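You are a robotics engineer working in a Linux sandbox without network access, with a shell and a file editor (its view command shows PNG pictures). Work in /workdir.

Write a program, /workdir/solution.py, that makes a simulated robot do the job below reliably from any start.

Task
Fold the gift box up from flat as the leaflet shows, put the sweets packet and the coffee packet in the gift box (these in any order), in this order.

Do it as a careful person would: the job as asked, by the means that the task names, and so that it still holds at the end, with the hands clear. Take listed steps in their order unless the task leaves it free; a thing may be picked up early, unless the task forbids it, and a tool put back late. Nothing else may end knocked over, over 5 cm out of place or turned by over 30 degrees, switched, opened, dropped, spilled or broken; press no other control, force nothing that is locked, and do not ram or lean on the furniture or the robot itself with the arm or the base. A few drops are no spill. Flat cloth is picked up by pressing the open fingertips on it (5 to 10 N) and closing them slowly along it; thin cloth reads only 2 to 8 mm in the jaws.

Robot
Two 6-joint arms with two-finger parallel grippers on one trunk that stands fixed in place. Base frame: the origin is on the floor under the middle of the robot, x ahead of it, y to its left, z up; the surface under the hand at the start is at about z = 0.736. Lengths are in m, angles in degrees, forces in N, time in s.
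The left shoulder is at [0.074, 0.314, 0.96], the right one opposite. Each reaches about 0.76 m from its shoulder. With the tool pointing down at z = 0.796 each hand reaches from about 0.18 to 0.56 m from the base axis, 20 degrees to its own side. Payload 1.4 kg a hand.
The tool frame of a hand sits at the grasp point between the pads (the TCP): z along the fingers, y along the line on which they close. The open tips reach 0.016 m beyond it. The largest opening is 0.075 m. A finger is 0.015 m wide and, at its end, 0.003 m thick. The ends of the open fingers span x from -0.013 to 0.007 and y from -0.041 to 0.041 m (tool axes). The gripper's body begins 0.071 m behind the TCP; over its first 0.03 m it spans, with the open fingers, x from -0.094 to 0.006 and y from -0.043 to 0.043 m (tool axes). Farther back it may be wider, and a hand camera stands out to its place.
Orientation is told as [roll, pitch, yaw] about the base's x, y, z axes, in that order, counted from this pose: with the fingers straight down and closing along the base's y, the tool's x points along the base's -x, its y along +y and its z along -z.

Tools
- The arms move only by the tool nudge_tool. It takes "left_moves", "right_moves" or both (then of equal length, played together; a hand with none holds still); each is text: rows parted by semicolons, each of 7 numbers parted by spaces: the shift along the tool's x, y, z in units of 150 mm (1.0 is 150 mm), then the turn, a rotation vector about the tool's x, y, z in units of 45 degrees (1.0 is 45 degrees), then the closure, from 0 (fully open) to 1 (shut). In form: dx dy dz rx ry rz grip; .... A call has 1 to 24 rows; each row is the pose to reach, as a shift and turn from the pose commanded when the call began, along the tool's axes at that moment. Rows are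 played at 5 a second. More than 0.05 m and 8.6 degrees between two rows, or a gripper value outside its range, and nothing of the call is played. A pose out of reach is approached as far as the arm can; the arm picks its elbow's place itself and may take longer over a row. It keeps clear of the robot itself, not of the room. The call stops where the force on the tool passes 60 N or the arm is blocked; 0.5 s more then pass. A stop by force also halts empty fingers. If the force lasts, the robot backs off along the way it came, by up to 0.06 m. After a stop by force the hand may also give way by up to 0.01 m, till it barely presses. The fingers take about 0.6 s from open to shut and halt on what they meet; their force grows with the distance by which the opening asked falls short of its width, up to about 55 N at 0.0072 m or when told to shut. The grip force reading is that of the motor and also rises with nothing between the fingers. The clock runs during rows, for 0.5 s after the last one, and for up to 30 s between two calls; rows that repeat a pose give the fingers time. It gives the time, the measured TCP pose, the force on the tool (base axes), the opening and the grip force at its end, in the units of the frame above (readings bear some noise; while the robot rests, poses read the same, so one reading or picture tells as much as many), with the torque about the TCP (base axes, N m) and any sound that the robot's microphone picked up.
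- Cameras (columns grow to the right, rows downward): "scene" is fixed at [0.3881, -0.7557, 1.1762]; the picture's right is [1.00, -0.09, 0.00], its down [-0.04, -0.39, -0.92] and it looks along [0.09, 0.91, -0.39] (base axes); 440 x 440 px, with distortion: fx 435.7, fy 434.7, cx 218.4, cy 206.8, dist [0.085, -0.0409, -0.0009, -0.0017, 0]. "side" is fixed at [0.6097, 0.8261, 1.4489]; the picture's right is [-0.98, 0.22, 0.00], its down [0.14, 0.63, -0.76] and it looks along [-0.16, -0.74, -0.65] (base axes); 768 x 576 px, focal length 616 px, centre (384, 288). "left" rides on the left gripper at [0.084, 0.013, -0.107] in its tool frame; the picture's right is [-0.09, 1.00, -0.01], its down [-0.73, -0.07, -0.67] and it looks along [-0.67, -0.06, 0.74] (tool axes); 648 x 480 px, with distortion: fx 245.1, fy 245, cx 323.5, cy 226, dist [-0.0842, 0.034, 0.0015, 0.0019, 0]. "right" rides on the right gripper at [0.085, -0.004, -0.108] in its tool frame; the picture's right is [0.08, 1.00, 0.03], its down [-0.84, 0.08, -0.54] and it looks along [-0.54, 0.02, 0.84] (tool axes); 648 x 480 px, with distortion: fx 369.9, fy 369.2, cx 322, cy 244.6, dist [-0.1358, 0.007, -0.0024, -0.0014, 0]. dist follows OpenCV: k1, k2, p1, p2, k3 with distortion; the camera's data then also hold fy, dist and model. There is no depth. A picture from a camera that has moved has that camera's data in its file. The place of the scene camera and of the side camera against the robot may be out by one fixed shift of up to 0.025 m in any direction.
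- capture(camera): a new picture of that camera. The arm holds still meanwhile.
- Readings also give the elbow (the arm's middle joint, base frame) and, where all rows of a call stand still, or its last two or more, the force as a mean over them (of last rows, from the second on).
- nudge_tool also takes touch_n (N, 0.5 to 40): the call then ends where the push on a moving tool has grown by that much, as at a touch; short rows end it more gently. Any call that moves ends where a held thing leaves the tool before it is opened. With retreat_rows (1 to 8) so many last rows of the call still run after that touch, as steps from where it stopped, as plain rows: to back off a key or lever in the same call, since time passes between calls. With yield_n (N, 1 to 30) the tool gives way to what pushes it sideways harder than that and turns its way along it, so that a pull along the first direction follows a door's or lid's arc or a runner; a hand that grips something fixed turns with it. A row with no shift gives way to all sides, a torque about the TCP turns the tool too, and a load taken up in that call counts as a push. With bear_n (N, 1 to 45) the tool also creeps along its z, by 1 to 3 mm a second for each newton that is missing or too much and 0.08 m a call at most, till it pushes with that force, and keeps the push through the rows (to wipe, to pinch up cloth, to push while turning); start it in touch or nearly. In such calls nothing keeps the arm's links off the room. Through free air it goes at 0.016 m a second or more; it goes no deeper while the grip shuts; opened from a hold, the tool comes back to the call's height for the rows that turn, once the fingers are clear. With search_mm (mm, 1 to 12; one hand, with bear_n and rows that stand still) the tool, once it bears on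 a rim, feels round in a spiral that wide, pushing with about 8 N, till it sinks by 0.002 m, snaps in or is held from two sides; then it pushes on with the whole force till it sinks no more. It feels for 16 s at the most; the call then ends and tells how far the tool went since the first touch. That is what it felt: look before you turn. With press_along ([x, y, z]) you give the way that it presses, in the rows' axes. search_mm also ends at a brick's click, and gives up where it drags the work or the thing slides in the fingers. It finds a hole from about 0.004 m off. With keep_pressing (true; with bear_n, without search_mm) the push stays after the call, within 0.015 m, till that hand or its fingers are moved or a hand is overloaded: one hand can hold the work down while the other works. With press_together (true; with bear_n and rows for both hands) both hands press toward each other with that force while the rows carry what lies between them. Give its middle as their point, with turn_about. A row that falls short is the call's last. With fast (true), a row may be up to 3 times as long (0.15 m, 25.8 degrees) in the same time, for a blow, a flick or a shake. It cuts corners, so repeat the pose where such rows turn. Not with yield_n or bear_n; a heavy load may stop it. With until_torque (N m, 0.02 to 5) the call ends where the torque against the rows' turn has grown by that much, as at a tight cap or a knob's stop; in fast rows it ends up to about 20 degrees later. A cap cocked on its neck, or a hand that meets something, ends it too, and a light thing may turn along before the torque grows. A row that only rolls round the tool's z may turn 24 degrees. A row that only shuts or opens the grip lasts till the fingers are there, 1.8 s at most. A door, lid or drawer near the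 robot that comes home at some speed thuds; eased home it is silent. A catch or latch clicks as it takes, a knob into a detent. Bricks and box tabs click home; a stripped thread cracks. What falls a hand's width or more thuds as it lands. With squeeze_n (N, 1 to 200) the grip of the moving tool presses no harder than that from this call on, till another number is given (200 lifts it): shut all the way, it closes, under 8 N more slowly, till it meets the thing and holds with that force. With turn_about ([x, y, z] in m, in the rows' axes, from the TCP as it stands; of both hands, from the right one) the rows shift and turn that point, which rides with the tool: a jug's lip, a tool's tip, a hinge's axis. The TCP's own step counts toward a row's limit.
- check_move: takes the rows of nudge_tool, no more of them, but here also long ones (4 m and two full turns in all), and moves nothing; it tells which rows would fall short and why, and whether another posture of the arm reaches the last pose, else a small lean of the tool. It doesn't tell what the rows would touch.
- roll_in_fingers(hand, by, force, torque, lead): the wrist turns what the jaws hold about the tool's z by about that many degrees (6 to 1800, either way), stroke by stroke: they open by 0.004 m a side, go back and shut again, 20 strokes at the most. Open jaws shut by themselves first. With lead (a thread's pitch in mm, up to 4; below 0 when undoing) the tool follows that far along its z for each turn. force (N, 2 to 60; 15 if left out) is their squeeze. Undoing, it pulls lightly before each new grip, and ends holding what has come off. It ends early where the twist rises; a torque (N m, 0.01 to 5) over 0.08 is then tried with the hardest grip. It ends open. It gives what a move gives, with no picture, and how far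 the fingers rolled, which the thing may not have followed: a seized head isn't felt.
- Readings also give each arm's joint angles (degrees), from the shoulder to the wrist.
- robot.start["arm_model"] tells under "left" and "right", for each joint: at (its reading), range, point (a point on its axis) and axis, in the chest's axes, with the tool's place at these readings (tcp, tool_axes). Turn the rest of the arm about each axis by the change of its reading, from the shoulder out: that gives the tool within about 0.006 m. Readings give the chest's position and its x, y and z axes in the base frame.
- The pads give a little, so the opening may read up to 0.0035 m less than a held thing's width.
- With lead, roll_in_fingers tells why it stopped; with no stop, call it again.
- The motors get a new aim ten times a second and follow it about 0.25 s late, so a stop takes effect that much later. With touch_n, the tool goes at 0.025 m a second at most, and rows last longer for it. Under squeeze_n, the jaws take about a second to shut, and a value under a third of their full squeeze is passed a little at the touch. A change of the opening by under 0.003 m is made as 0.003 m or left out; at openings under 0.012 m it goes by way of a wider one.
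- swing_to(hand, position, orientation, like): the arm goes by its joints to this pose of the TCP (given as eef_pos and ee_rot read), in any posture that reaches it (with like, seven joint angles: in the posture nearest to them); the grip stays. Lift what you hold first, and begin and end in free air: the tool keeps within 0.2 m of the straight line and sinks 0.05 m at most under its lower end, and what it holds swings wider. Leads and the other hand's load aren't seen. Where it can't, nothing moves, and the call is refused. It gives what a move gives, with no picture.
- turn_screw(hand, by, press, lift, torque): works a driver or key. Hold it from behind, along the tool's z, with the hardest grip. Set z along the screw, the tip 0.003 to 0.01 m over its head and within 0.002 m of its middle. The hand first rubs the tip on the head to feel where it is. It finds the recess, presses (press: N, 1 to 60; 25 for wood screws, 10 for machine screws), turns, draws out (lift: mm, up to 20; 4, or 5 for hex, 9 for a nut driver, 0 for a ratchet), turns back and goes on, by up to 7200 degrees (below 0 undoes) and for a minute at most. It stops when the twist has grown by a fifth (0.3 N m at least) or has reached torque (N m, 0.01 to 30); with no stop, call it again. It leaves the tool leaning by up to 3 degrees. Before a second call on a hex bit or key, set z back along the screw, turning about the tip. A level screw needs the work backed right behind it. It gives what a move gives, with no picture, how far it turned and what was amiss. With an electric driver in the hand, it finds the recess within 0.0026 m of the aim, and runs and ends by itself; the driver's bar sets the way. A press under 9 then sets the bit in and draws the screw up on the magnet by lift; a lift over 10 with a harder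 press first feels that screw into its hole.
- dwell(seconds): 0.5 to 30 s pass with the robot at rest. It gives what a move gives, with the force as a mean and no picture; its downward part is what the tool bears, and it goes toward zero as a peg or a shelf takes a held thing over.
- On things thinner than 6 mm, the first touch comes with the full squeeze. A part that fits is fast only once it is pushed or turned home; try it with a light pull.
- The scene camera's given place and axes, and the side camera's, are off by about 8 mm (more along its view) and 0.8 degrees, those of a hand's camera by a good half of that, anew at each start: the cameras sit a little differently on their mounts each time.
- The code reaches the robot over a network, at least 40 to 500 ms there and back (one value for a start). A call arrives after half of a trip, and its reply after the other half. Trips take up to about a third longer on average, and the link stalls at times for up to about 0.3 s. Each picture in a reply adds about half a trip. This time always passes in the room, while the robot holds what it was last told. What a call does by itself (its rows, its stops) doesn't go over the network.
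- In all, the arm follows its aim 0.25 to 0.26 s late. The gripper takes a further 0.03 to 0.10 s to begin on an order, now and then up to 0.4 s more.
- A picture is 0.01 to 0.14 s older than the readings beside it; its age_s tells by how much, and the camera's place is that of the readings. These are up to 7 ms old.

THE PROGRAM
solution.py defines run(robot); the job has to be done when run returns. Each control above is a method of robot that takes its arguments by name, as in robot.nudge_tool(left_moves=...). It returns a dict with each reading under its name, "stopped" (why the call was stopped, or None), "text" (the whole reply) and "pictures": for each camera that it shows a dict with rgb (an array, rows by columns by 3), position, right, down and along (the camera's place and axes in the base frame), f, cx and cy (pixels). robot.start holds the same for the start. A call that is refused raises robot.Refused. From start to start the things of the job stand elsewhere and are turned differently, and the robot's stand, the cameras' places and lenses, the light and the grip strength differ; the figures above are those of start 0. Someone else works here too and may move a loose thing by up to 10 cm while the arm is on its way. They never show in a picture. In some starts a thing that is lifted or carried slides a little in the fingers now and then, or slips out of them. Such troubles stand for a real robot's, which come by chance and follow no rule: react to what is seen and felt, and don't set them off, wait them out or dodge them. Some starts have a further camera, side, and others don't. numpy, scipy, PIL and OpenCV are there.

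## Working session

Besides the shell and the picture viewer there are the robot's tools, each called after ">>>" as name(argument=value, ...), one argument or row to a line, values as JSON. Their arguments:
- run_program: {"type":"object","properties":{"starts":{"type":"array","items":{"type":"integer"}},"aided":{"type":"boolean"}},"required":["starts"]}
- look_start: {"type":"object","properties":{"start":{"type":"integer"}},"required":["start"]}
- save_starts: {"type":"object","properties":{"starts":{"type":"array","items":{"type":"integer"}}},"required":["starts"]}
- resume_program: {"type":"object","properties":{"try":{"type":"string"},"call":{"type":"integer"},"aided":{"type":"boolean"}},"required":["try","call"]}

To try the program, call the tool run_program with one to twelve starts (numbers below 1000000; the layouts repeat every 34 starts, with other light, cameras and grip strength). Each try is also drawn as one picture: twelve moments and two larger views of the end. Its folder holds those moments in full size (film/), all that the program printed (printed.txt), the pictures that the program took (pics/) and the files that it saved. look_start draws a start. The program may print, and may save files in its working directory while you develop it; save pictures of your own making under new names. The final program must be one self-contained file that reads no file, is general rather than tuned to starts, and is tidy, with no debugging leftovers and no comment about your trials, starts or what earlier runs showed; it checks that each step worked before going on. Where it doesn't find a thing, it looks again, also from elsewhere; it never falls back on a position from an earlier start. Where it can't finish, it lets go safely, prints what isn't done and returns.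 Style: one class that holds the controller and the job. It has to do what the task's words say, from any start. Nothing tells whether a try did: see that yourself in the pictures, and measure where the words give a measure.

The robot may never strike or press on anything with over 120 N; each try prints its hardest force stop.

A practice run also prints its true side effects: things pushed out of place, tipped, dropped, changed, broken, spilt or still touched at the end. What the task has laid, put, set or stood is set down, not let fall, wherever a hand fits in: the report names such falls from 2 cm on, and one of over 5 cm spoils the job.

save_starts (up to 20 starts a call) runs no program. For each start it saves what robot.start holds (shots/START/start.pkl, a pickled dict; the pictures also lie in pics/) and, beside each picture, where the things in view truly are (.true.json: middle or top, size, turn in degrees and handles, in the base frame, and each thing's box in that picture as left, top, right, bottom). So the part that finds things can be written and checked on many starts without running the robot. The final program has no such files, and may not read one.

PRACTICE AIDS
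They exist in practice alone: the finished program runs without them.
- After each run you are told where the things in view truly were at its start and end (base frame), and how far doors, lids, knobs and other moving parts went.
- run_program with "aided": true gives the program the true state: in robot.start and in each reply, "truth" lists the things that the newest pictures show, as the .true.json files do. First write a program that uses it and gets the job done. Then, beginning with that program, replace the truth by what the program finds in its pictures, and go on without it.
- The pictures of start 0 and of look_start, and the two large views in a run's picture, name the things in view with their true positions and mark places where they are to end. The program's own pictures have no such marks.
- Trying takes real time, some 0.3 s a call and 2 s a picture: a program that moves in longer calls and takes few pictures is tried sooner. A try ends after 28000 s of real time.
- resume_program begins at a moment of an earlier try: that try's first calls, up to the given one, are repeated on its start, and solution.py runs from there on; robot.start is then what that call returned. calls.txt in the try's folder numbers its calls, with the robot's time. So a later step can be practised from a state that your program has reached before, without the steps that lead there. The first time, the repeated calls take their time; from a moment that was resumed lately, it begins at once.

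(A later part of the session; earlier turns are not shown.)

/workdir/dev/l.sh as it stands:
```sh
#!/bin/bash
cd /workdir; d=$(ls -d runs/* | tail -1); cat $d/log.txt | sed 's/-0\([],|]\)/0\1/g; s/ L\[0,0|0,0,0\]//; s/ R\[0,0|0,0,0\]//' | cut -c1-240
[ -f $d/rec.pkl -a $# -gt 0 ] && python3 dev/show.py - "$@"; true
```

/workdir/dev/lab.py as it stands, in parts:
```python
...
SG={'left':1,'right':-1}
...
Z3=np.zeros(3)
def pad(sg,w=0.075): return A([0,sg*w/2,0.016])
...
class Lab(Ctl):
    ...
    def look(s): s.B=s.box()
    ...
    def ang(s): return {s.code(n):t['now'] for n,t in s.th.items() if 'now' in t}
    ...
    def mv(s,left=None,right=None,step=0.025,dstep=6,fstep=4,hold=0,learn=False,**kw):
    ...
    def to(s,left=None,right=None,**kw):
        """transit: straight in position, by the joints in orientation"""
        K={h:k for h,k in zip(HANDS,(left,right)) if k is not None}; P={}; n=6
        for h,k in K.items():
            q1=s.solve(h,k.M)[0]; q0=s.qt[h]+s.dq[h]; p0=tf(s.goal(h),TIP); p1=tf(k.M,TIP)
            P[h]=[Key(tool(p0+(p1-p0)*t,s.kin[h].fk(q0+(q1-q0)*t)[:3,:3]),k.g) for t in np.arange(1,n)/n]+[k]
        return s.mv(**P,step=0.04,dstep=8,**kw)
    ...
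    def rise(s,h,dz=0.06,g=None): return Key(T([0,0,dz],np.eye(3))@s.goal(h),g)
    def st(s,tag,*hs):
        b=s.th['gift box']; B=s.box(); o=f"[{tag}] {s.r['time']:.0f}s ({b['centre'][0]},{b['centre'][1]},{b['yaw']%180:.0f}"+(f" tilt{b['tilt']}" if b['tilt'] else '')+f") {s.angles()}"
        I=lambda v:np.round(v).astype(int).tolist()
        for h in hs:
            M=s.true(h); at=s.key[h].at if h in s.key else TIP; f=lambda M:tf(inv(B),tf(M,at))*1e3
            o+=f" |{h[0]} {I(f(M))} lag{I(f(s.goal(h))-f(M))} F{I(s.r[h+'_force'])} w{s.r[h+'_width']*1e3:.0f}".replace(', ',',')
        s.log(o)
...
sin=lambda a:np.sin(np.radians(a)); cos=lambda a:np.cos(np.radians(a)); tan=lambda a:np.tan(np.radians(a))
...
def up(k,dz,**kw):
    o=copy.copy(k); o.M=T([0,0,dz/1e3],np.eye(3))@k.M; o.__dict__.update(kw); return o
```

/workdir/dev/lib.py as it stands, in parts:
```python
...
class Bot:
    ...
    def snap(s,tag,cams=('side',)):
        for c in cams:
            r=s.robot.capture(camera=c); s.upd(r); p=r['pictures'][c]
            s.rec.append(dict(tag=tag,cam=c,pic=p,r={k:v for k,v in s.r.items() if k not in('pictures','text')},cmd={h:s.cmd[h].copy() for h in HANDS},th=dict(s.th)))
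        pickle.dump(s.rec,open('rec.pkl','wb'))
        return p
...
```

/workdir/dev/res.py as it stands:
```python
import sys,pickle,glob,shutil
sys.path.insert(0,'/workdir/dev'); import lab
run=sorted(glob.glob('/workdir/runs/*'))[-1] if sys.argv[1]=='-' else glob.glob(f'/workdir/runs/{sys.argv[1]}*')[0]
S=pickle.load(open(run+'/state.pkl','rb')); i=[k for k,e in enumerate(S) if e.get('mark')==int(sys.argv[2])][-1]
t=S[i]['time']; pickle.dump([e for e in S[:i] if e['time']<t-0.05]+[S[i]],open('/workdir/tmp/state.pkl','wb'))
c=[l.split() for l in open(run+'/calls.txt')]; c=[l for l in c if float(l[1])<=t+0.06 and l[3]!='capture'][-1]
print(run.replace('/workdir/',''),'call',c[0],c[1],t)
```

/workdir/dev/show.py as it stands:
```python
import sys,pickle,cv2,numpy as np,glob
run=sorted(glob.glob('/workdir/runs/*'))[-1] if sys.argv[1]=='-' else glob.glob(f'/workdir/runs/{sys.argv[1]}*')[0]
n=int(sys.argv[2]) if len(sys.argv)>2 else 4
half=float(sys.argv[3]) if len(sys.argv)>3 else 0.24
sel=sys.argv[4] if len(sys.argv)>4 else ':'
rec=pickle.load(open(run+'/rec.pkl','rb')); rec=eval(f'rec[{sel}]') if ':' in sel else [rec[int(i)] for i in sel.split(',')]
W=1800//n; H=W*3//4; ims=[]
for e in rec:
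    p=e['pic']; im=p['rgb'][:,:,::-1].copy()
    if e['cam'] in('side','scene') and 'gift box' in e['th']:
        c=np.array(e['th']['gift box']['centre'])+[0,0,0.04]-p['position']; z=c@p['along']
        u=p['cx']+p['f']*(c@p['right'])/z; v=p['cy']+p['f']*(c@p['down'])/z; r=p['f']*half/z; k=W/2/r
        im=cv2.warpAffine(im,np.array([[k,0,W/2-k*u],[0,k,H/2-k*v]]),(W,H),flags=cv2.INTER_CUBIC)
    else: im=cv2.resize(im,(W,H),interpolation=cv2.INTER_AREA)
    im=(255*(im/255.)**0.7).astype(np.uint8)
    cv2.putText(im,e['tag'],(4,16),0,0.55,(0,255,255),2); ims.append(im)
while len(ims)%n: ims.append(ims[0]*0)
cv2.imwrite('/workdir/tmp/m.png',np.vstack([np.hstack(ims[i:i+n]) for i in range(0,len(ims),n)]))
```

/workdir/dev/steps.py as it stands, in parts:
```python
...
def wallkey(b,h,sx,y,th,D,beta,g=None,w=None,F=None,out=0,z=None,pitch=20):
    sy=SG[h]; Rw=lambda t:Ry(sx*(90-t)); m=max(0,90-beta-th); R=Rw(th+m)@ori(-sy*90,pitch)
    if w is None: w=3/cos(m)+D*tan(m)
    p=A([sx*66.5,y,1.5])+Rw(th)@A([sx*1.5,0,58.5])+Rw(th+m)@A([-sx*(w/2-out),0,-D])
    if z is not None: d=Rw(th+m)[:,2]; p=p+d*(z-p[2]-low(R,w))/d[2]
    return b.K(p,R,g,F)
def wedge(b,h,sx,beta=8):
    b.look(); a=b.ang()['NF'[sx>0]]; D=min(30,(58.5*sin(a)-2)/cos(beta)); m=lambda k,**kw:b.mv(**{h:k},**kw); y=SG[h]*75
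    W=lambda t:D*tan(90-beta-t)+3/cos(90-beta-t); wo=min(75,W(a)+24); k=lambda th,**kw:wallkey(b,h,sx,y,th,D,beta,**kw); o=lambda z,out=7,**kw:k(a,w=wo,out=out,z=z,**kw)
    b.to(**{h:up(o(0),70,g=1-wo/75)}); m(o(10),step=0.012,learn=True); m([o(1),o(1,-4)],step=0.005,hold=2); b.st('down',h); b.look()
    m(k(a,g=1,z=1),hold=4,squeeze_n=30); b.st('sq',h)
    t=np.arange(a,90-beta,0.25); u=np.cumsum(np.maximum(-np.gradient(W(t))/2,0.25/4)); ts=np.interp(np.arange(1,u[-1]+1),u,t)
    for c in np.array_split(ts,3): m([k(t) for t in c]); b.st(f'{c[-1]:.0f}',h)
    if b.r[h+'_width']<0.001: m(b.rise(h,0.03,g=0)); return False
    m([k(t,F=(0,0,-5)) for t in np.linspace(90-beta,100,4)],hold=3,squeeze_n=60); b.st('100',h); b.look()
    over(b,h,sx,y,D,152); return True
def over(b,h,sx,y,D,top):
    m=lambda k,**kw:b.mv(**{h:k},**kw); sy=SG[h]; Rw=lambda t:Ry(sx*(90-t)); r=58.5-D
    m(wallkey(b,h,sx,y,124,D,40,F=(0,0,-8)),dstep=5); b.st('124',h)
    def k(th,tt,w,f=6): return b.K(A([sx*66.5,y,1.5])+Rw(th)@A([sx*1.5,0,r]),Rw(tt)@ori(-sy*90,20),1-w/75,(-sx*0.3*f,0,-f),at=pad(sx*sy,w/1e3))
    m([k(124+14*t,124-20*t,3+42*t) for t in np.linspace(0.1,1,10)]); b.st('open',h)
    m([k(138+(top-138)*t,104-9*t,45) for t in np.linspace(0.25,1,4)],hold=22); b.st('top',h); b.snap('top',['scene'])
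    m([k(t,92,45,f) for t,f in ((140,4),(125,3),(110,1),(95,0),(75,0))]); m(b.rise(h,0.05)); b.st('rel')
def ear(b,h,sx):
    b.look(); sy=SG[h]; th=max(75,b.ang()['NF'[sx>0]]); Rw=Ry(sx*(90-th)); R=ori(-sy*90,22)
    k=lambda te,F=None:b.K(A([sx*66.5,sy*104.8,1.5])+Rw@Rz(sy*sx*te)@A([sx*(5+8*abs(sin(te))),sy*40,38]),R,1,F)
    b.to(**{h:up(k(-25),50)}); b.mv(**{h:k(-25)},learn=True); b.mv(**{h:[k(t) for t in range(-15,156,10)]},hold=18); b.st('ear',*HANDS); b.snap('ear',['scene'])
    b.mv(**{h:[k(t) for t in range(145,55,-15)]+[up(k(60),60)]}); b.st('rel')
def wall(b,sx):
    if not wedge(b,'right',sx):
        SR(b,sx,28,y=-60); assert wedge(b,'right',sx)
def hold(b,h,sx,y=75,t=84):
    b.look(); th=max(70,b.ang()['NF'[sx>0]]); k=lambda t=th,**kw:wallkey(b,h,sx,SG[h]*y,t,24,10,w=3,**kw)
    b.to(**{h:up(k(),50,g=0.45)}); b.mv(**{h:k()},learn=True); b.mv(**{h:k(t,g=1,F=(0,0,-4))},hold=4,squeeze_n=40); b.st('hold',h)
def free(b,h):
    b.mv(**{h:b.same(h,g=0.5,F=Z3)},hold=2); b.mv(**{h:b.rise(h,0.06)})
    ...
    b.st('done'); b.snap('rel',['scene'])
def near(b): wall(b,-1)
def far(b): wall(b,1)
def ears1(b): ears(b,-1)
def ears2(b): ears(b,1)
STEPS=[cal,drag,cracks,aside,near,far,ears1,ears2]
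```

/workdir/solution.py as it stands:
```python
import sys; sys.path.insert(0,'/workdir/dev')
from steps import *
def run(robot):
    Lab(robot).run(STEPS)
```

>>> resume_program(
  try="runs/028_start4",
  call=62,
  aided=true,
)

```text
start 4: the program ran to its end; ended at 271 s after 80 calls; force stops 0; side effects: none; picture: runs/031_start4/film.png
truly, at the start (base frame, m): gift box middle [0.407, -0.094, 0.732], turned -87.0 degrees; sweets packet middle [0.253, 0.223, 0.745], turned -95.0 degrees; gift box inside top [0.411, -0.094, 0.734], turned -87.0 degrees; coffee packet middle [0.424, -0.394, 0.749], turned 28.0 degrees; gift box left front ear middle [0.306, 0.036, 0.732], turned to 0.0 degrees (shut 90.0, open 0.0); gift box left outer wall middle [0.4, 0.044, 0.732], turned to 0.0 degrees (shut 90.0, open 0.0); gift box left wall top middle [0.398, 0.076, 0.732], turned to 0.0 degrees (shut 90.0, open 0.0); gift box left inner wall middle [0.397, 0.108, 0.732], turned to 0.0 degrees (shut 90.0, open 0.0); gift box front wall middle [0.311, -0.099, 0.732], turned to 0.0 degrees (shut 90.0, open 0.0); gift box right front ear middle [0.319, -0.233, 0.732], turned to 0.0 degrees (shut 90.0, open 0.0); gift box right wall top middle [0.415, -0.263, 0.732], turned to 0.0 degrees (shut 90.0, open 0.0); gift box left back ear middle [0.494, 0.045, 0.732], turned to 0.0 degrees (shut 90.0, open 0.0); gift box right outer wall middle [0.414, -0.231, 0.732], turned to 0.0 degrees (shut 90.0, open 0.0); gift box right inner wall middle [0.417, -0.295, 0.732], turned to 0.0 degrees (shut 90.0, open 0.0); gift box back wall middle [0.502, -0.089, 0.732], turned to 0.0 degrees (shut 90.0, open 0.0); gift box right back ear middle [0.508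, -0.224, 0.732], turned to 0.0 degrees (shut 90.0, open 0.0)
truly, at the end (base frame, m): gift box middle [0.414, 0.016, 0.732], turned -90.0 degrees; sweets packet middle [0.335, 0.421, 0.745], turned -95.0 degrees; gift box inside top [0.418, 0.016, 0.734], turned -90.0 degrees; coffee packet middle [0.424, -0.394, 0.749], turned 28.0 degrees; gift box left back ear middle [0.465, 0.123, 0.77], turned to 86.6 degrees (shut 90.0, open 0.0); gift box right back ear middle [0.467, -0.086, 0.77], turned to 93.5 degrees (shut 90.0, open 0.0); gift box back wall middle [0.494, 0.017, 0.758], turned to 63.9 degrees (shut 90.0, open 0.0); gift box right outer wall middle [0.415, -0.121, 0.732], turned to 0.1 degrees (shut 90.0, open 0.0); gift box right wall top middle [0.416, -0.154, 0.732], turned to -0.0 degrees (shut 90.0, open 0.0); gift box right front ear middle [0.362, -0.092, 0.771], turned to 83.4 degrees (shut 90.0, open 0.0); gift box right inner wall middle [0.416, -0.185, 0.732], turned to 0.0 degrees (shut 90.0, open 0.0); gift box left outer wall middle [0.413, 0.154, 0.732], turned to 0.0 degrees (shut 90.0, open 0.0); gift box left front ear middle [0.36, 0.122, 0.771], turned to 86.9 degrees (shut 90.0, open 0.0); gift box left wall top middle [0.413, 0.186, 0.732], turned to 0.0 degrees (shut 90.0, open 0.0); gift box left inner wall middle [0.413, 0.218, 0.732], turned to 0.0 degrees (shut 90.0, open 0.0); gift box front wall middle [0.334, 0.016, 0.758], turned to 62.0 degrees (shut 90.0, open 0.0)
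truly, parts that move: gift box left front ear turns from 90 (shut) to 0 (open) degrees: 0 at the start, 0 to 151.5 on the way, 86.9 at the end; gift box left outer wall turns from 90 (shut) to 0 (open) degrees: 0 at the start, 0 to 0.2 on the way, 0 at the end; gift box left wall top turns from 90 (shut) to 0 (open) degrees: 0 at the start, 0 to 0 on the way, 0 at the end; gift box left inner wall turns from 90 (shut) to 0 (open) degrees: 0 at the start, 0 to 0 on the way, 0 at the end; gift box front wall turns from 90 (shut) to 0 (open) degrees: 0 at the start, 0 to 124 on the way, 62 at the end; gift box right front ear turns from 90 (shut) to 0 (open) degrees: 0 at the start, 0 to 145.9 on the way, 83.4 at the end; gift box right wall top turns from 90 (shut) to 0 (open) degrees: 0 at the start, 0 to 0 on the way, -0 at the end; gift box left back ear turns from 90 (shut) to 0 (open) degrees: 0 at the start, 0 to 156.8 on the way, 86.6 at the end
```

```bash
cd /workdir; dev/l.sh 4 0.2
```

```text
resumed 113.4 113.4
== 4 near
[down] 120s (0.39,-0.006,92) W[16,14] |r [-94,-77,7] lag[8,2,0] F[-7,-3,7] w63
[sq] 121s (0.406,-0.002,91) W[26,14] |r [-105,-73,17] lag[-11,-7,-10] F[2,0,3] w26
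[29] 124s (0.411,0.0,90) W[43,14] |r [-102,-74,31] lag[-21,-11,-15] F[0,-3,1] w13
[54] 126s (0.399,0.002,91) W[68,15] |r [-85,-75,45] lag[-18,-10,-10] F[0,1,-3] w5
[82] 128s (0.399,0.006,93 tilt1) W[78,15] |r [-74,-77,50] lag[-9,-8,-4] F[-6,-2,3] w2
[100] 130s (0.41,0.005,93) W[96,15] |r [-65,-79,46] lag[-16,-5,-1] F[-6,-2,4] w2
[124] 132s (0.413,0.011,94) W[124,15] |r [-45,-80,38] lag[-1,-1,1] F[-8,-3,7] w2
[open] 134s (0.456,0.016,102) W[77,15] |r [-95,-78,19] lag[1,9,14] F[6,3,-1] w46
[top] 141s (0.468,0.02,103) W[66,15] |r [-98,-79,11] lag[-3,8,13] F[8,2,-1] w45
[rel] 144s (0.456,0.016,99) W[56,15]
== 5 far
   ik short 0.0119 right [ 24.  78.  14.  75.  69. -70.]
   ik short 0.0105 right [ 24.  85.  14.  71.  69. -71.]
   ik short 0.0101 right [ 24.  86.  14.  70.  69. -71.]
[down] 150s (0.451,0.017,97) W[56,15] L[0?,0|0,0,0] |r [93,-74,9] lag[1,0,-1] F[0,0,1] w62
   ik short 0.0093 right [ 24.  86.  14.  70.  69. -69.]
[sq] 152s (0.449,0.02,95) W[56,23] L[0?,0|0,0,0] |r [105,-77,14] lag[3,2,-8] F[4,1,8] w34
   ik short 0.0101 right [ 24.  85.  14.  70.  69. -69.]
[28] 155s (0.449,0.02,95) W[56,35] L[0?,0|0,0,0] |r [108,-76,29] lag[2,1,-12] F[0,1,4] w21
   ik short 0.01 right [ 24.  85.  14.  71.  69. -69.]
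[57] 158s (0.444,0.017,95) W[56,57] L[0?,0|0,0,0] |r [94,-75,41] lag[9,2,-3] F[2,0,3] w9
   ik short 0.0076 right [ 24.  82.  14.  76.  69. -69.]
[82] 160s (0.434,0.013,96) W[56,64] L[0?,0|0,0,0] |r [88,-74,47] lag[3,2,0] F[0,0,2] w7
   ik short 0.0045 right [ 25.  81.  14.  80.  69. -70.]
[100] 162s (0.438,0.017,96) W[56,95] |r [61,-75,51] lag[11,-1,-4] F[6,0,11] w2
[124] 164s (0.44,0.02,96) W[56,123] |r [38,-75,42] lag[1,-3,-3] F[-2,-2,13] w2
[open] 167s (0.38,0.024,85) W[56,69] |r [98,-72,15] lag[9,3,18] F[-5,-2,6] w45
[top] 173s (0.37,0.024,83) W[56,64] |r [97,-74,6] lag[15,8,18] F[-5,-3,6] w45
[rel] 176s (0.395,0.02,91) W[56,57] L[0?,0|0,0,0]
== 6 ears1
[hold] 184s (0.396,0.026,91) W[84,57] |r [-70,-80,29] lag[-2,1,6] F[-3,0,3] w2
[ear] 196s (0.402,0.019,89) W[84,57] L[152,0|0,0,0] |l [-52,82,42] lag[-3,-5,0] F[5,-1,-2] w0 |r [-71,-79,29] lag[-4,3,6] F[-2,-2,4] w2
[rel] 199s (0.402,0.02,90) W[84,57] L[88,0|0,0,0]
[hold] 208s (0.418,0.015,90) W[83,57] L[87,0|0,0,0] |l [-73,75,38] lag[-9,4,-2] F[-2,0,3] w2
[ear] 219s (0.421,0.019,91) W[83,57] L[87,0|0,0,0] R[146,0|0,0,0] |l [-73,75,38] lag[-10,2,-2] F[-2,2,5] w2 |r [-47,-77,44] lag[-5,3,-2] F[6,2,-1] w0
[rel] 222s (0.421,0.019,91) W[83,57] L[87,0|0,0,0] R[84,0|0,0,0]
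[done] 224s (0.421,0.019,91) W[63,57] L[87,0|0,0,0] R[84,0|0,0,0]
== 7 ears2
[hold] 231s (0.419,0.017,90) W[62,82] L[87,0|0,0,0] R[84,0|0,0,0] |r [69,-76,30] lag[4,4,6] F[4,1,4] w2
[ear] 243s (0.418,0.016,91) W[62,82] L[87,157|0,0,0] R[84,0|0,0,0] |l [54,81,45] lag[-5,-9,-3] F[-8,5,1] w0 |r [69,-75,30] lag[4,3,6] F[4,1,2] w2
[rel] 245s (0.418,0.016,91) W[62,82] L[87,90|0,0,0] R[84,0|0,0,0]
[hold] 254s (0.417,0.018,91) W[62,82] L[87,87|0,0,0] R[83,0|0,0,0] |l [66,79,15] lag[6,-6,21] F[11,-3,0] w2
[ear] 266s (0.414,0.017,90) W[62,82] L[87,87|0,0,0] R[83,162|0,0,0] |l [66,79,15] lag[7,-4,21] F[8,-2,-1] w2 |r [58,-78,46] lag[-6,8,-4] F[-9,-6,0] w0
[rel] 268s (0.414,0.016,90) W[62,82] L[87,87|0,0,0] R[83,94|0,0,0]
[done] 271s (0.414,0.016,90) W[62,64] L[87,87|0,0,0] R[83,94|0,0,0]
```

View /workdir/runs/031_start4/film.png

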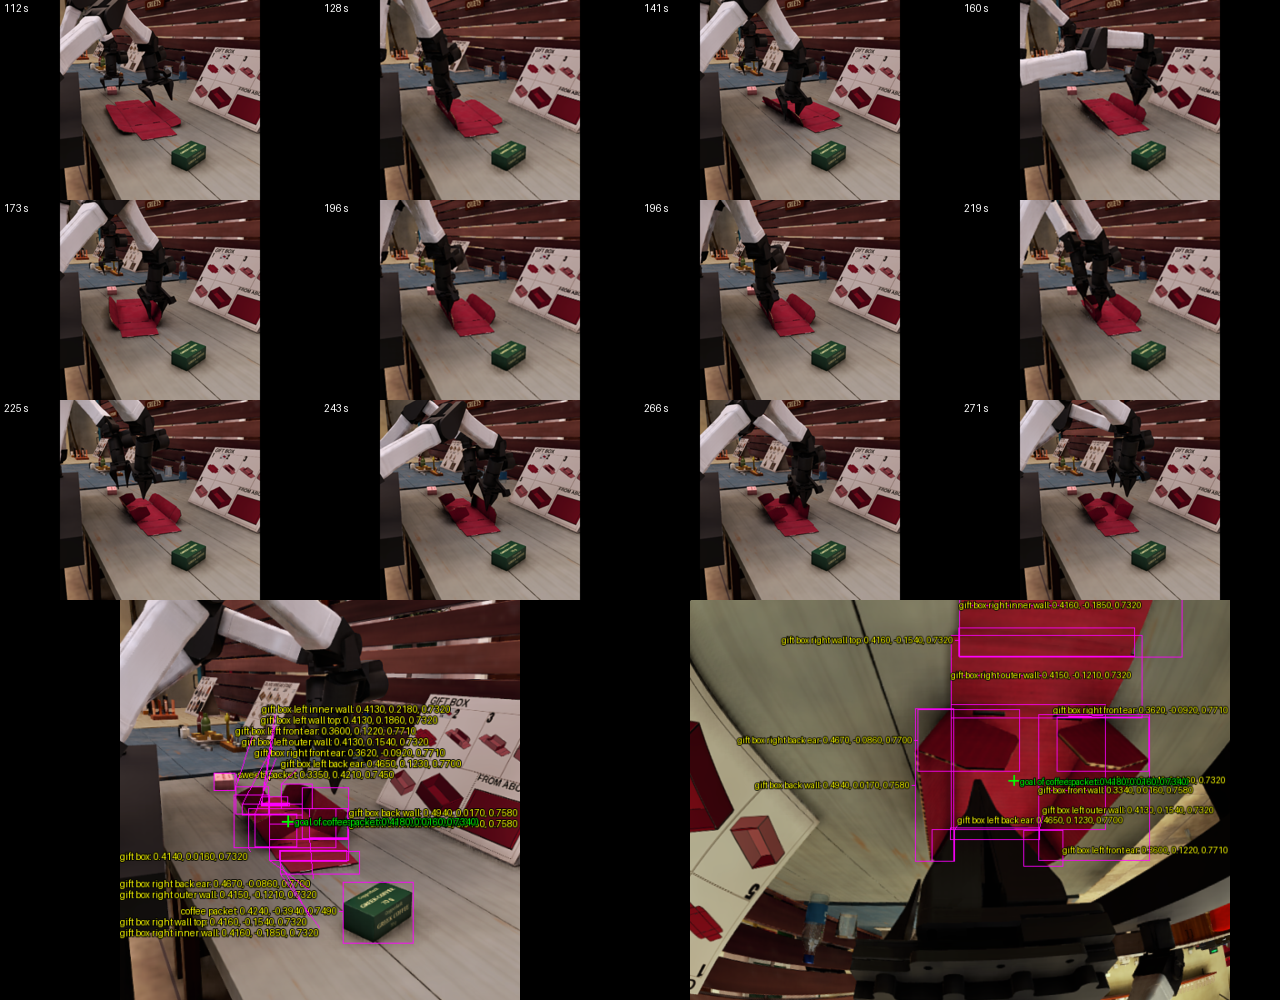

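```bash
cd /workdir
python3 - <<'E'
import re
s=open('dev/steps.py').read()
s=s.replace("STEPS=[cal,drag,cracks,aside,near,far,ears1,ears2]",'''def flap(a,t,s,o=1.5):
    """point s along the inner wall, o off its back; outer angle a, total top bend t -> (u,z)"""
    d=lambda x:A([cos(x),sin(x)]); return A([108.3,1.5])+58*d(a)+6.7*d(a+t/2)+s*d(a+t)+o*d(a+t-90)
def end(b,h):
    sy=SG[h]; o=HANDS[h=='left']; m=lambda k,**kw:b.mv(**{h:k},**kw); R=lambda l:Rx(-sy*l)@ori(0); X=-10
    k=lambda u,z,l,w=0,F=None,at=None:b.K((X,sy*u,z),R(l),1-w/75,F,at=pad(sy,w/1e3) if at is None else at)
    b.look(); a0=b.ang()['N']; b.to(**{h:k(270,90,55)}); hold(b,o,-1,y=50,t=min(90,a0+8)); b.look()
    g=b.key[o]; b.mv(**{o:up(g,35,F=Z3),h:k(255,12,55)},learn=True); b.st('lift',*HANDS); b.snap('lift',['scene'])
    m(k(215,6,55),step=0.012); b.st('under',h)
    g=wallkey(b,o,-1,SG[o]*50,88,24,10,w=3,g=1,F=(0,0,-6))
    b.mv(**{o:g,h:k(205,28,55)},step=0.008); b.st('set',*HANDS); b.look(); b.snap('set',['scene'])
    m([k(190,42,55),k(170,48,55)],step=0.008); b.st('170',h); m(k(140,45,55),step=0.008); b.st('140',h); m(k(108,42,55),step=0.008,hold=15); b.st('108',*HANDS); b.snap('up',['scene'])
    for t0,t1 in((10,50),(50,90),(90,130)):
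        K=[]
        for t in np.linspace(t0,t1,9):
            d=flap(90,t,np.interp(t,(10,50),(25,42)))-[110,40]; l=min(55,np.degrees(np.arctan2(d[1],-d[0]))); w=np.hypot(*d)*min(1,(t+20)/70)
            K.append(k(110,40,l,w) if l>0 else k(110,40+d[1],0,-d[0]))
        m(K); b.st(f'roll{t1}',h); b.snap('roll',['scene'])
    m([k(110,25,0,30),k(110,18,0,15),k(110,15,0,0)],step=0.003,hold=4,squeeze_n=200); b.st('pinch',*HANDS); b.snap('pinch',['scene'])
    m(k(120,15,0,30),hold=2); m(b.rise(h,0.09)); free(b,o); b.st('rel'); b.snap('rel',['scene'])
def end1(b): end(b,'right')
def end2(b): end(b,'left')
STEPS=[cal,drag,cracks,aside,near,far,ears1,ears2,end1]''')
open('dev/steps.py','w').write(s)
E
python3 dev/res.py 031 8; python3 dev/dry.py -; cat dev/show.py
```

```text
runs/031_start4 call 141 270.8 270.8
resumed 270.8 270.8
== 8 end1

import sys,pickle,cv2,numpy as np,glob
run=sorted(glob.glob('/workdir/runs/*'))[-1] if sys.argv[1]=='-' else glob.glob(f'/workdir/runs/{sys.argv[1]}*')[0]
n=int(sys.argv[2]) if len(sys.argv)>2 else 4
half=float(sys.argv[3]) if len(sys.argv)>3 else 0.24
sel=sys.argv[4] if len(sys.argv)>4 else ':'
rec=pickle.load(open(run+'/rec.pkl','rb')); rec=eval(f'rec[{sel}]') if ':' in sel else [rec[int(i)] for i in sel.split(',')]
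W=1800//n; H=W*3//4; ims=[]
for e in rec:
    p=e['pic']; im=p['rgb'][:,:,::-1].copy()
    if e['cam'] in('side','scene') and 'gift box' in e['th']:
        c=np.array(e['th']['gift box']['centre'])+[0,0,0.04]-p['position']; z=c@p['along']
        u=p['cx']+p['f']*(c@p['right'])/z; v=p['cy']+p['f']*(c@p['down'])/z; r=p['f']*half/z; k=W/2/r
        im=cv2.warpAffine(im,np.array([[k,0,W/2-k*u],[0,k,H/2-k*v]]),(W,H),flags=cv2.INTER_CUBIC)
    else: im=cv2.resize(im,(W,H),interpolation=cv2.INTER_AREA)
    im=(255*(im/255.)**0.7).astype(np.uint8)
    cv2.putText(im,e['tag'],(4,16),0,0.55,(0,255,255),2); ims.append(im)
while len(ims)%n: ims.append(ims[0]*0)
cv2.imwrite('/workdir/tmp/m.png',np.vstack([np.hstack(ims[i:i+n]) for i in range(0,len(ims),n)]))
```

>>> resume_program(
  try="runs/031_start4",
  call=141,
  aided=true,
)

```text
start 4: the program ran to its end; ended at 310 s after 26 calls; force stops 0; side effects: giftbox right inner is still touched; picture: runs/032_start4/film.png
truly, at the start (base frame, m): gift box middle [0.407, -0.094, 0.732], turned -87.0 degrees; sweets packet middle [0.253, 0.223, 0.745], turned -95.0 degrees; gift box inside top [0.411, -0.094, 0.734], turned -87.0 degrees; coffee packet middle [0.424, -0.394, 0.749], turned 28.0 degrees; gift box left front ear middle [0.306, 0.036, 0.732], turned to 0.0 degrees (shut 90.0, open 0.0); gift box left outer wall middle [0.4, 0.044, 0.732], turned to 0.0 degrees (shut 90.0, open 0.0); gift box left wall top middle [0.398, 0.076, 0.732], turned to 0.0 degrees (shut 90.0, open 0.0); gift box left inner wall middle [0.397, 0.108, 0.732], turned to 0.0 degrees (shut 90.0, open 0.0); gift box front wall middle [0.311, -0.099, 0.732], turned to 0.0 degrees (shut 90.0, open 0.0);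 gift box right front ear middle [0.319, -0.233, 0.732], turned to 0.0 degrees (shut 90.0, open 0.0); gift box right wall top middle [0.415, -0.263, 0.732], turned to 0.0 degrees (shut 90.0, open 0.0); gift box left back ear middle [0.494, 0.045, 0.732], turned to 0.0 degrees (shut 90.0, open 0.0); gift box right outer wall middle [0.414, -0.231, 0.732], turned to 0.0 degrees (shut 90.0, open 0.0); gift box right inner wall middle [0.417, -0.295, 0.732], turned to 0.0 degrees (shut 90.0, open 0.0); gift box back wall middle [0.502, -0.089, 0.732], turned to 0.0 degrees (shut 90.0, open 0.0); gift box right back ear middle [0.508, -0.224, 0.732], turned to 0.0 degrees (shut 90.0, open 0.0)
truly, at the end (base frame, m): gift box middle [0.421, 0.112, 0.732], turned -90.0 degrees; sweets packet middle [0.335, 0.421, 0.745], turned -95.0 degrees; gift box inside top [0.425, 0.112, 0.734], turned -90.0 degrees; coffee packet middle [0.424, -0.394, 0.749], turned 28.0 degrees; gift box right inner wall middle [0.42, -0.051, 0.808], turned to 1.4 degrees (shut 90.0, open 0.0); gift box right wall top middle [0.42, -0.034, 0.781], turned to 3.9 degrees (shut 90.0, open 0.0); gift box front wall middle [0.341, 0.112, 0.758], turned to 62.8 degrees (shut 90.0, open 0.0); gift box right front ear middle [0.367, 0.004, 0.77], turned to 83.9 degrees (shut 90.0, open 0.0); gift box right outer wall middle [0.42, -0.014, 0.755], turned to 52.1 degrees (shut 90.0, open 0.0); gift box right back ear middle [0.473, 0.008, 0.77], turned to 93.2 degrees (shut 90.0, open 0.0); gift box left front ear middle [0.369, 0.219, 0.77], turned to 86.8 degrees (shut 90.0, open 0.0); gift box back wall middle [0.5, 0.111, 0.758], turned to 63.4 degrees (shut 90.0, open 0.0); gift box left back ear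 middle [0.474, 0.218, 0.77], turned to 86.6 degrees (shut 90.0, open 0.0); gift box left outer wall middle [0.421, 0.249, 0.732], turned to -0.0 degrees (shut 90.0, open 0.0); gift box left wall top middle [0.422, 0.282, 0.732], turned to 0.0 degrees (shut 90.0, open 0.0); gift box left inner wall middle [0.422, 0.314, 0.732], turned to 0.0 degrees (shut 90.0, open 0.0)
truly, parts that move: gift box left front ear turns from 90 (shut) to 0 (open) degrees: 0 at the start, 0 to 151.5 on the way, 86.8 at the end; gift box left outer wall turns from 90 (shut) to 0 (open) degrees: 0 at the start, 0 to 0.2 on the way, -0 at the end; gift box left wall top turns from 90 (shut) to 0 (open) degrees: 0 at the start, 0 to 0 on the way, 0 at the end; gift box left inner wall turns from 90 (shut) to 0 (open) degrees: 0 at the start, 0 to 0 on the way, 0 at the end; gift box front wall turns from 90 (shut) to 0 (open) degrees: 0 at the start, 0 to 124 on the way, 62.8 at the end; gift box right front ear turns from 90 (shut) to 0 (open) degrees: 0 at the start, 0 to 145.9 on the way, 83.9 at the end; gift box right wall top turns from 90 (shut) to 0 (open) degrees: 0 at the start, 0 to 15.2 on the way, 3.9 at the end; gift box left back ear turns from 90 (shut) to 0 (open) degrees: 0 at the start, 0 to 156.8 on the way, 86.6 at the end
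```

```bash
cd /workdir; dev/l.sh 4 0.2
```

```text
resumed 270.8 270.8
== 8 end1
[hold] 279s (0.411,0.013,90) W[79,64] L[87,87|0,0,0] R[83,93|0,0,0] |l [-74,49,30] lag[-5,4,3] F[0,0,4] w2
[lift] 281s (0.41,0.01,90 tilt17) W[62,64] L[87,87|0,0,0] R[83,93|0,0,0] |l [-69,50,72] lag[-9,5,-4] F[0,0,-5] w2 |r [-3,-256,13] lag[-4,3,-1] F[0,-2,2] w0
[under] 282s (0.409,0.016,90 tilt15) W[64,64] L[87,87|0,0,0] R[83,93|1,0,0] |r [-7,-221,3] lag[0,3,3] F[6,-5,-4] w0
[set] 284s (0.408,0.02,91) W[90,64] L[87,87|0,0,0] R[83,93|10,6,6] |l [-69,50,30] lag[5,-6,6] F[-5,6,6] w2 |r [-8,-216,22] lag[-3,5,6] F[6,-4,-5] w0
[170] 286s (0.409,0.024,92) W[90,64] L[87,87|0,0,0] R[84,93|26,13,11] |r [-9,-177,41] lag[-4,4,7] F[6,-5,-4] w0
[140] 287s (0.409,0.026,92) W[90,64] L[87,87|0,0,0] R[87,93|47,4,3] |r [-9,-150,42] lag[-4,4,3] F[6,-4,-3] w0
[108] 292s (0.409,0.025,92) W[90,64] L[87,87|0,0,0] R[89,93|77,2,1] |l [-69,50,29] lag[5,-10,7] F[-4,5,5] w2 |r [-7,-117,38] lag[-6,4,4] F[5,-4,-2] w0
[roll50] 295s (0.409,0.033,93) W[91,64] L[87,87|0,0,0] R[95,93|91,2,1] |r [-11,-151,13] lag[-5,28,27] F[6,-8,-8] w64
[roll90] 298s (0.41,0.037,94) W[90,64] L[87,87|0,0,0] R[111,93|91,2,1] |r [-12,-156,37] lag[-5,30,3] F[-2,-11,5] w53
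[roll130] 300s (0.41,0.037,94) W[90,64] L[87,87|0,0,0] R[109,94|91,13,9] |r [-10,-151,55] lag[-7,24,-19] F[-2,-8,10] w42
[pinch] 304s (0.41,0.037,94) W[90,64] L[87,87|0,0,0] R[97,94|91,15,11] |l [-69,49,29] lag[4,-19,7] F[-3,6,6] w2 |r [-11,-127,20] lag[-6,0,-5] F[6,2,1] w0
[rel] 310s (0.421,0.112,90) W[63,63] L[87,87|0,0,0] R[84,93|52,4,1]
```

View /workdir/tmp/m.png

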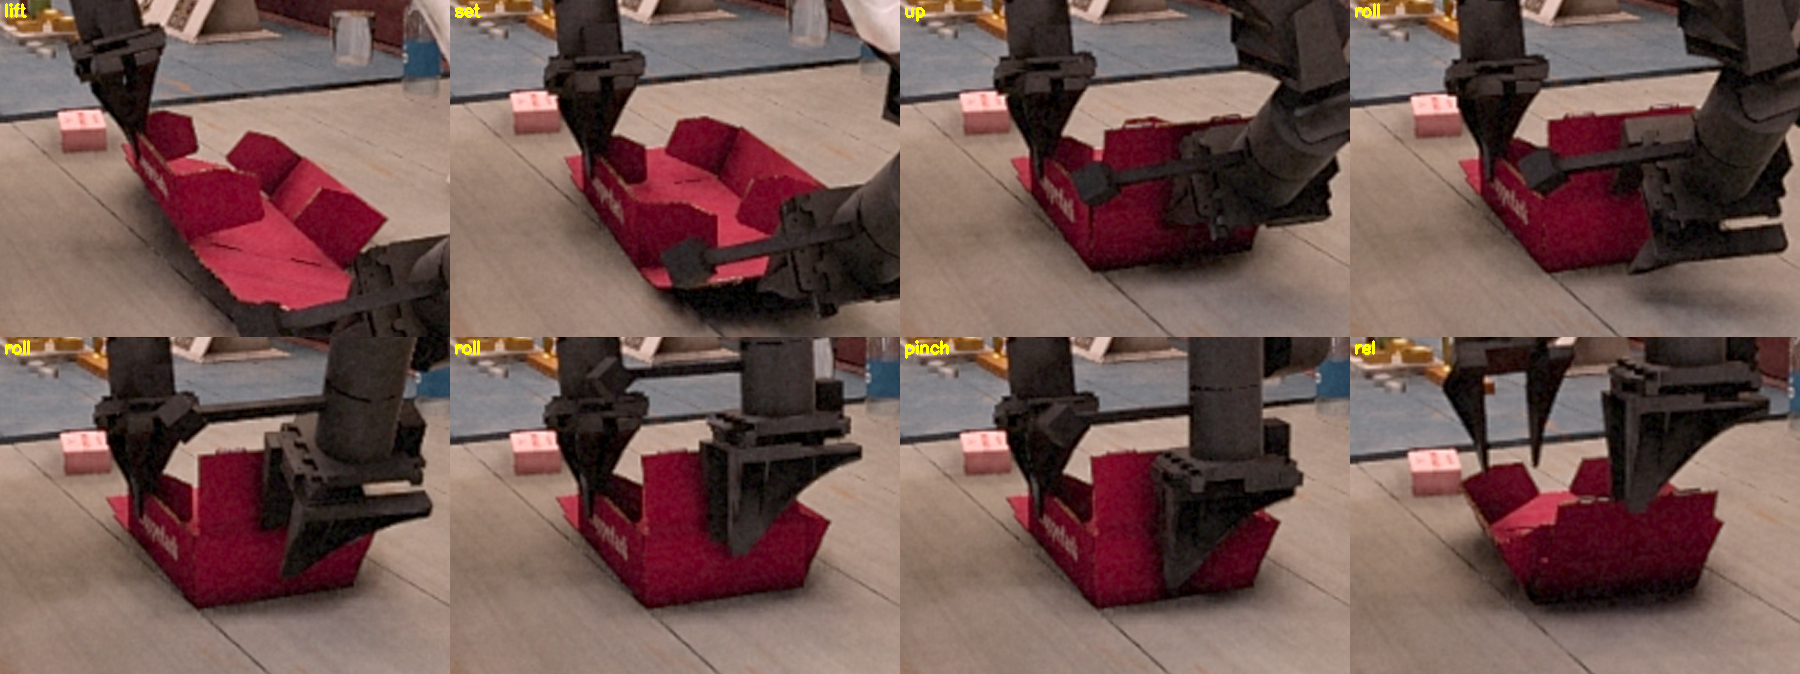

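```bash
cd /workdir; python3 - <<'E'
s=open('dev/steps.py').read()
i=s.index("    for t0,t1 in((10,50)"); j=s.index("    m([k(110,25,0,30)")
s=s[:i]+'''    def r(t,f=2.5):
        u,z=flap(90,t,38,3); l=np.interp(t,(0,90,130),(45,25,0)); w=max(0,(112-u)/cos(l)); return k(u,z,l,w,F=(0,-sy*f*cos(t),-f*sin(t)),at=pad(-sy,w/1e3))
    m([k(118,60,50),k(120,95,45)],step=0.01); b.st('high',h)
    for t0,t1 in((0,45),(50,90),(95,135)):
        m([r(t) for t in np.arange(t0,t1+1,5)],hold=5); b.st(f'roll{t1}',h); b.snap('roll',['scene'])
'''+s[j:]
s=s.replace("X=-10","X=-20").replace("g=1,F=(0,0,-6))\n    b.mv(**{o:g","g=1,F=(0,0,-12))\n    b.mv(**{o:g").replace("m(k(108,42,55),step=0.008,hold=15)","m(k(108,42,55,F=(0,-sy*3,0)),step=0.008,hold=15)")
s=s.replace("m([k(110,25,0,30),k(110,18,0,15),k(110,15,0,0)],step=0.003","m([k(111,28,0,32),k(111,18,0,20),k(110,13,0,0)],step=0.003")
open('dev/steps.py','w').write(s)
E
python3 dev/dry.py -
```

```text
resumed 270.8 270.8
== 8 end1
```

>>> resume_program(
  try="runs/031_start4",
  call=141,
  aided=true,
)

```text
start 4: the program ran to its end; ended at 315 s after 27 calls; force stops 0; side effects: giftbox right inner is still touched; picture: runs/033_start4/film.png
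truly, at the start (base frame, m): gift box middle [0.407, -0.094, 0.732], turned -87.0 degrees; sweets packet middle [0.253, 0.223, 0.745], turned -95.0 degrees; gift box inside top [0.411, -0.094, 0.734], turned -87.0 degrees; coffee packet middle [0.424, -0.394, 0.749], turned 28.0 degrees; gift box left front ear middle [0.306, 0.036, 0.732], turned to 0.0 degrees (shut 90.0, open 0.0); gift box left outer wall middle [0.4, 0.044, 0.732], turned to 0.0 degrees (shut 90.0, open 0.0); gift box left wall top middle [0.398, 0.076, 0.732], turned to 0.0 degrees (shut 90.0, open 0.0); gift box left inner wall middle [0.397, 0.108, 0.732], turned to 0.0 degrees (shut 90.0, open 0.0); gift box front wall middle [0.311, -0.099, 0.732], turned to 0.0 degrees (shut 90.0, open 0.0); gift box right front ear middle [0.319, -0.233, 0.732], turned to 0.0 degrees (shut 90.0, open 0.0); gift box right wall top middle [0.415, -0.263, 0.732], turned to 0.0 degrees (shut 90.0, open 0.0); gift box left back ear middle [0.494, 0.045, 0.732], turned to 0.0 degrees (shut 90.0, open 0.0); gift box right outer wall middle [0.414, -0.231, 0.732], turned to 0.0 degrees (shut 90.0, open 0.0); gift box right inner wall middle [0.417, -0.295, 0.732], turned to 0.0 degrees (shut 90.0, open 0.0); gift box back wall middle [0.502, -0.089, 0.732], turned to 0.0 degrees (shut 90.0, open 0.0); gift box right back ear middle [0.508, -0.224, 0.732], turned to 0.0 degrees (shut 90.0, open 0.0)
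truly, at the end (base frame, m): gift box middle [0.417, 0.023, 0.732], turned -94.0 degrees; sweets packet middle [0.335, 0.421, 0.745], turned -95.0 degrees; gift box inside top [0.421, 0.022, 0.734], turned -94.0 degrees; coffee packet middle [0.424, -0.394, 0.749], turned 28.0 degrees; gift box right inner wall middle [0.41, -0.082, 0.814], turned to 38.6 degrees (shut 90.0, open 0.0); gift box right wall top middle [0.408, -0.103, 0.791], turned to 26.3 degrees (shut 90.0, open 0.0); gift box right front ear middle [0.357, -0.082, 0.77], turned to 83.9 degrees (shut 90.0, open 0.0); gift box right outer wall middle [0.409, -0.095, 0.76], turned to 71.8 degrees (shut 90.0, open 0.0); gift box front wall middle [0.337, 0.028, 0.758], turned to 62.8 degrees (shut 90.0, open 0.0); gift box left front ear middle [0.372, 0.132, 0.77], turned to 86.8 degrees (shut 90.0, open 0.0); gift box right back ear middle [0.462, -0.086, 0.77], turned to 89.3 degrees (shut 90.0, open 0.0); gift box left back ear middle [0.476, 0.125, 0.77], turned to 86.6 degrees (shut 90.0, open 0.0); gift box left outer wall middle [0.426, 0.16, 0.732], turned to 0.0 degrees (shut 90.0, open 0.0); gift box back wall middle [0.496, 0.017, 0.758], turned to 63.7 degrees (shut 90.0, open 0.0); gift box left wall top middle [0.429, 0.192, 0.732], turned to 0.0 degrees (shut 90.0, open 0.0); gift box left inner wall middle [0.431, 0.224, 0.732], turned to 0.0 degrees (shut 90.0, open 0.0)
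truly, parts that move: gift box left front ear turns from 90 (shut) to 0 (open) degrees: 0 at the start, 0 to 86.9 on the way, 86.8 at the end; gift box left outer wall turns from 90 (shut) to 0 (open) degrees: 0 at the start, 0 to 0.4 on the way, 0 at the end; gift box left wall top turns from 90 (shut) to 0 (open) degrees: 0 at the start, 0 to 0 on the way, 0 at the end; gift box left inner wall turns from 90 (shut) to 0 (open) degrees: 0 at the start, 0 to 0 on the way, 0 at the end; gift box front wall turns from 90 (shut) to 0 (open) degrees: 0 at the start, 0 to 91 on the way, 62.8 at the end; gift box right front ear turns from 90 (shut) to 0 (open) degrees: 0 at the start, 0 to 108.2 on the way, 83.9 at the end; gift box right wall top turns from 90 (shut) to 0 (open) degrees: 0 at the start, 0 to 39.7 on the way, 26.3 at the end; gift box left back ear turns from 90 (shut) to 0 (open) degrees: 0 at the start, 0 to 86.6 on the way, 86.6 at the end
```

```bash
cd /workdir; dev/l.sh 4 0.2
```

```text
resumed 270.8 270.8
== 8 end1
[hold] 279s (0.411,0.013,90) W[79,64] L[87,87|0,0,0] R[83,93|0,0,0] |l [-74,49,30] lag[-6,3,3] F[0,0,3] w2
[lift] 281s (0.409,0.009,90 tilt17) W[62,64] L[87,87|0,0,0] R[83,93|0,0,0] |l [-69,50,72] lag[-9,6,-4] F[1,-1,-4] w2 |r [-10,-255,13] lag[-5,4,-1] F[0,-2,3] w0
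[under] 282s (0.41,0.014,90 tilt16) W[63,64] L[87,87|0,0,0] R[83,93|1,0,0] |r [-16,-219,4] lag[-1,3,2] F[5,-4,-5] w0
[set] 284s (0.402,0.021,92) W[90,64] L[87,87|0,0,0] R[83,93|11,6,5] |l [-69,51,28] lag[11,-8,8] F[-6,5,12] w2 |r [-15,-216,23] lag[0,3,5] F[5,-4,-5] w0
[170] 286s (0.402,0.022,92) W[91,64] L[87,87|0,0,0] R[86,93|30,11,9] |r [-18,-175,44] lag[-3,4,4] F[5,-5,-4] w0
[140] 288s (0.402,0.022,92) W[91,64] L[87,87|0,0,0] R[88,93|48,3,3] |r [-19,-145,39] lag[-2,4,6] F[6,-4,-5] w0
[108] 292s (0.402,0.022,92) W[91,64] L[87,87|0,0,0] R[90,93|90,1,1] |l [-68,51,28] lag[11,-9,8] F[-4,4,12] w2 |r [-20,-108,41] lag[-1,-1,1] F[4,-5,-3] w0
[high] 294s (0.403,0.022,92) W[91,64] L[87,87|0,0,0] R[89,93|82,2,1] |r [-16,-121,93] lag[-6,0,2] F[0,-2,-4] w0
[roll45] 298s (0.403,0.022,92) W[91,64] L[87,87|0,0,0] R[90,95|90,23,16] |r [-22,-80,96] lag[1,-1,-2] F[-7,-5,4] w38
[roll90] 302s (0.403,0.022,92) W[91,64] L[87,87|0,0,0] R[91,106|90,40,33] |r [-22,-64,77] lag[0,-2,-10] F[-6,-4,6] w51
[roll135] 305s (0.403,0.022,92) W[91,65] L[87,87|0,0,0] R[108,107|91,24,60] |r [-21,-65,69] lag[0,-9,-32] F[-3,0,19] w39
[pinch] 309s (0.403,0.022,92) W[91,67] L[87,87|0,0,0] R[104,112|91,35,50] |l [-69,51,28] lag[10,-9,8] F[-4,4,12] w2 |r [-20,-86,66] lag[-2,-25,-53] F[1,3,20] w0
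[rel] 315s (0.417,0.023,86) W[63,64] L[87,87|0,0,0] R[84,89|72,26,39]
```

View /workdir/tmp/m.png

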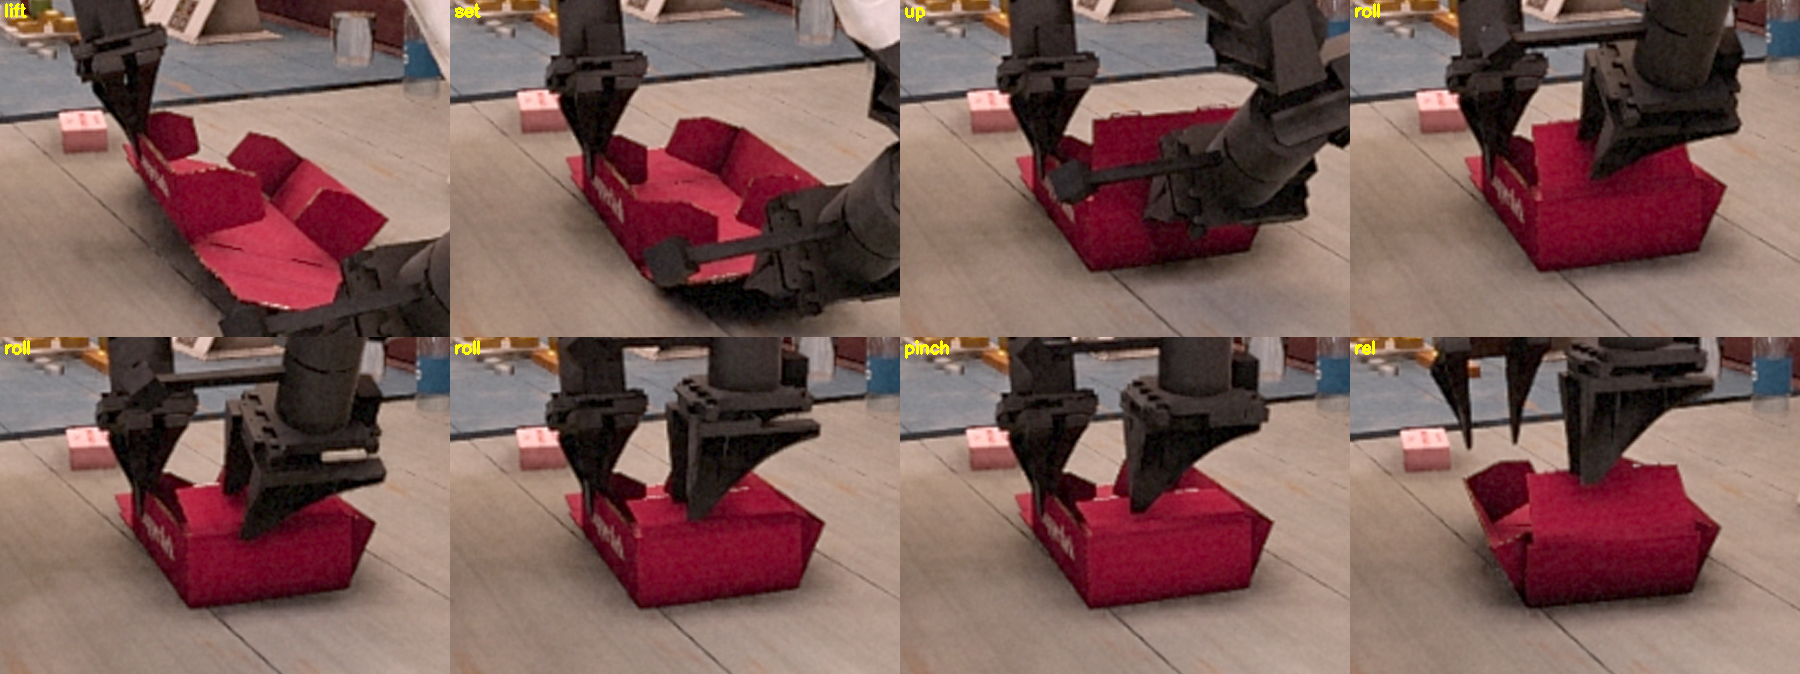

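```bash
cd /workdir
python3 - <<'E'
s=open('dev/steps.py').read()
s=s.replace("    over(b,h,sx,y,D,152); return True","    return True")
i=s.index("def over("); j=s.index("def ear(")
s=s[:i]+'''def over(b,h,sx,top=162,y=50):
    b.look(); m=lambda k,**kw:b.mv(**{h:k},**kw); sy=SG[h]; a=b.ang()['NF'[sx>0]]; R=ori(-sy*90,20)
    def k(t,f=4,o=0):
        x,z=(58.5*cos(t)+7,40) if t<90 else (42*cos(t)+5*sin(t),42*sin(t)-1.5*cos(t)); f*=np.clip((t-70)/50,0,1)
        return b.K((sx*(66.5+x+o),sy*y,1.5+z),R,1,(-sx*f*sin(t),0,f*cos(t)))
    b.to(**{h:up(k(a,0,12),50)}); m(k(a,0,12),learn=True)
    m([k(t) for t in np.linspace(a,top,14)],hold=20); b.st('top',*HANDS); b.snap('top',['scene'])
    m([k(t,1) for t in np.linspace(top,80,7)[1:]]+[k(80,0,8),up(k(80,0,8),50)]); b.st('rel')
'''+s[j:]
s=s.replace('''def near(b): wall(b,-1)
def far(b): wall(b,1)''','''def near(b): wall(b,-1); free(b,'right'); b.st('near')
def far(b): wall(b,1); free(b,'right'); b.st('far')
def overs(b):
    for sx,h,o in((-1,'left','right'),(1,'right','left')):
        b.to(**{h:b.K((0,SG[h]*150,110),ori(-SG[h]*90,22))}); hold(b,o,-sx,y=50,t=84 if sx<0 else 88); over(b,h,sx); free(b,o); b.st('free')''')
s=s.replace("near,far,ears1,ears2,end1]","near,far,overs,ears1,ears2,end1]").replace("F=(0,0,-4))},hold=4,squeeze_n=40)","F=(0,0,-6))},hold=4,squeeze_n=50)")
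open('dev/steps.py','w').write(s)
E
python3 dev/res.py 028 4; python3 dev/dry.py -
```

```text
runs/028_start4 call 62 113.4 113.4
resumed 113.4 113.4
== 4 near
== 5 far
== 6 overs
== 7 ears1
== 8 ears2
== 9 end1
```

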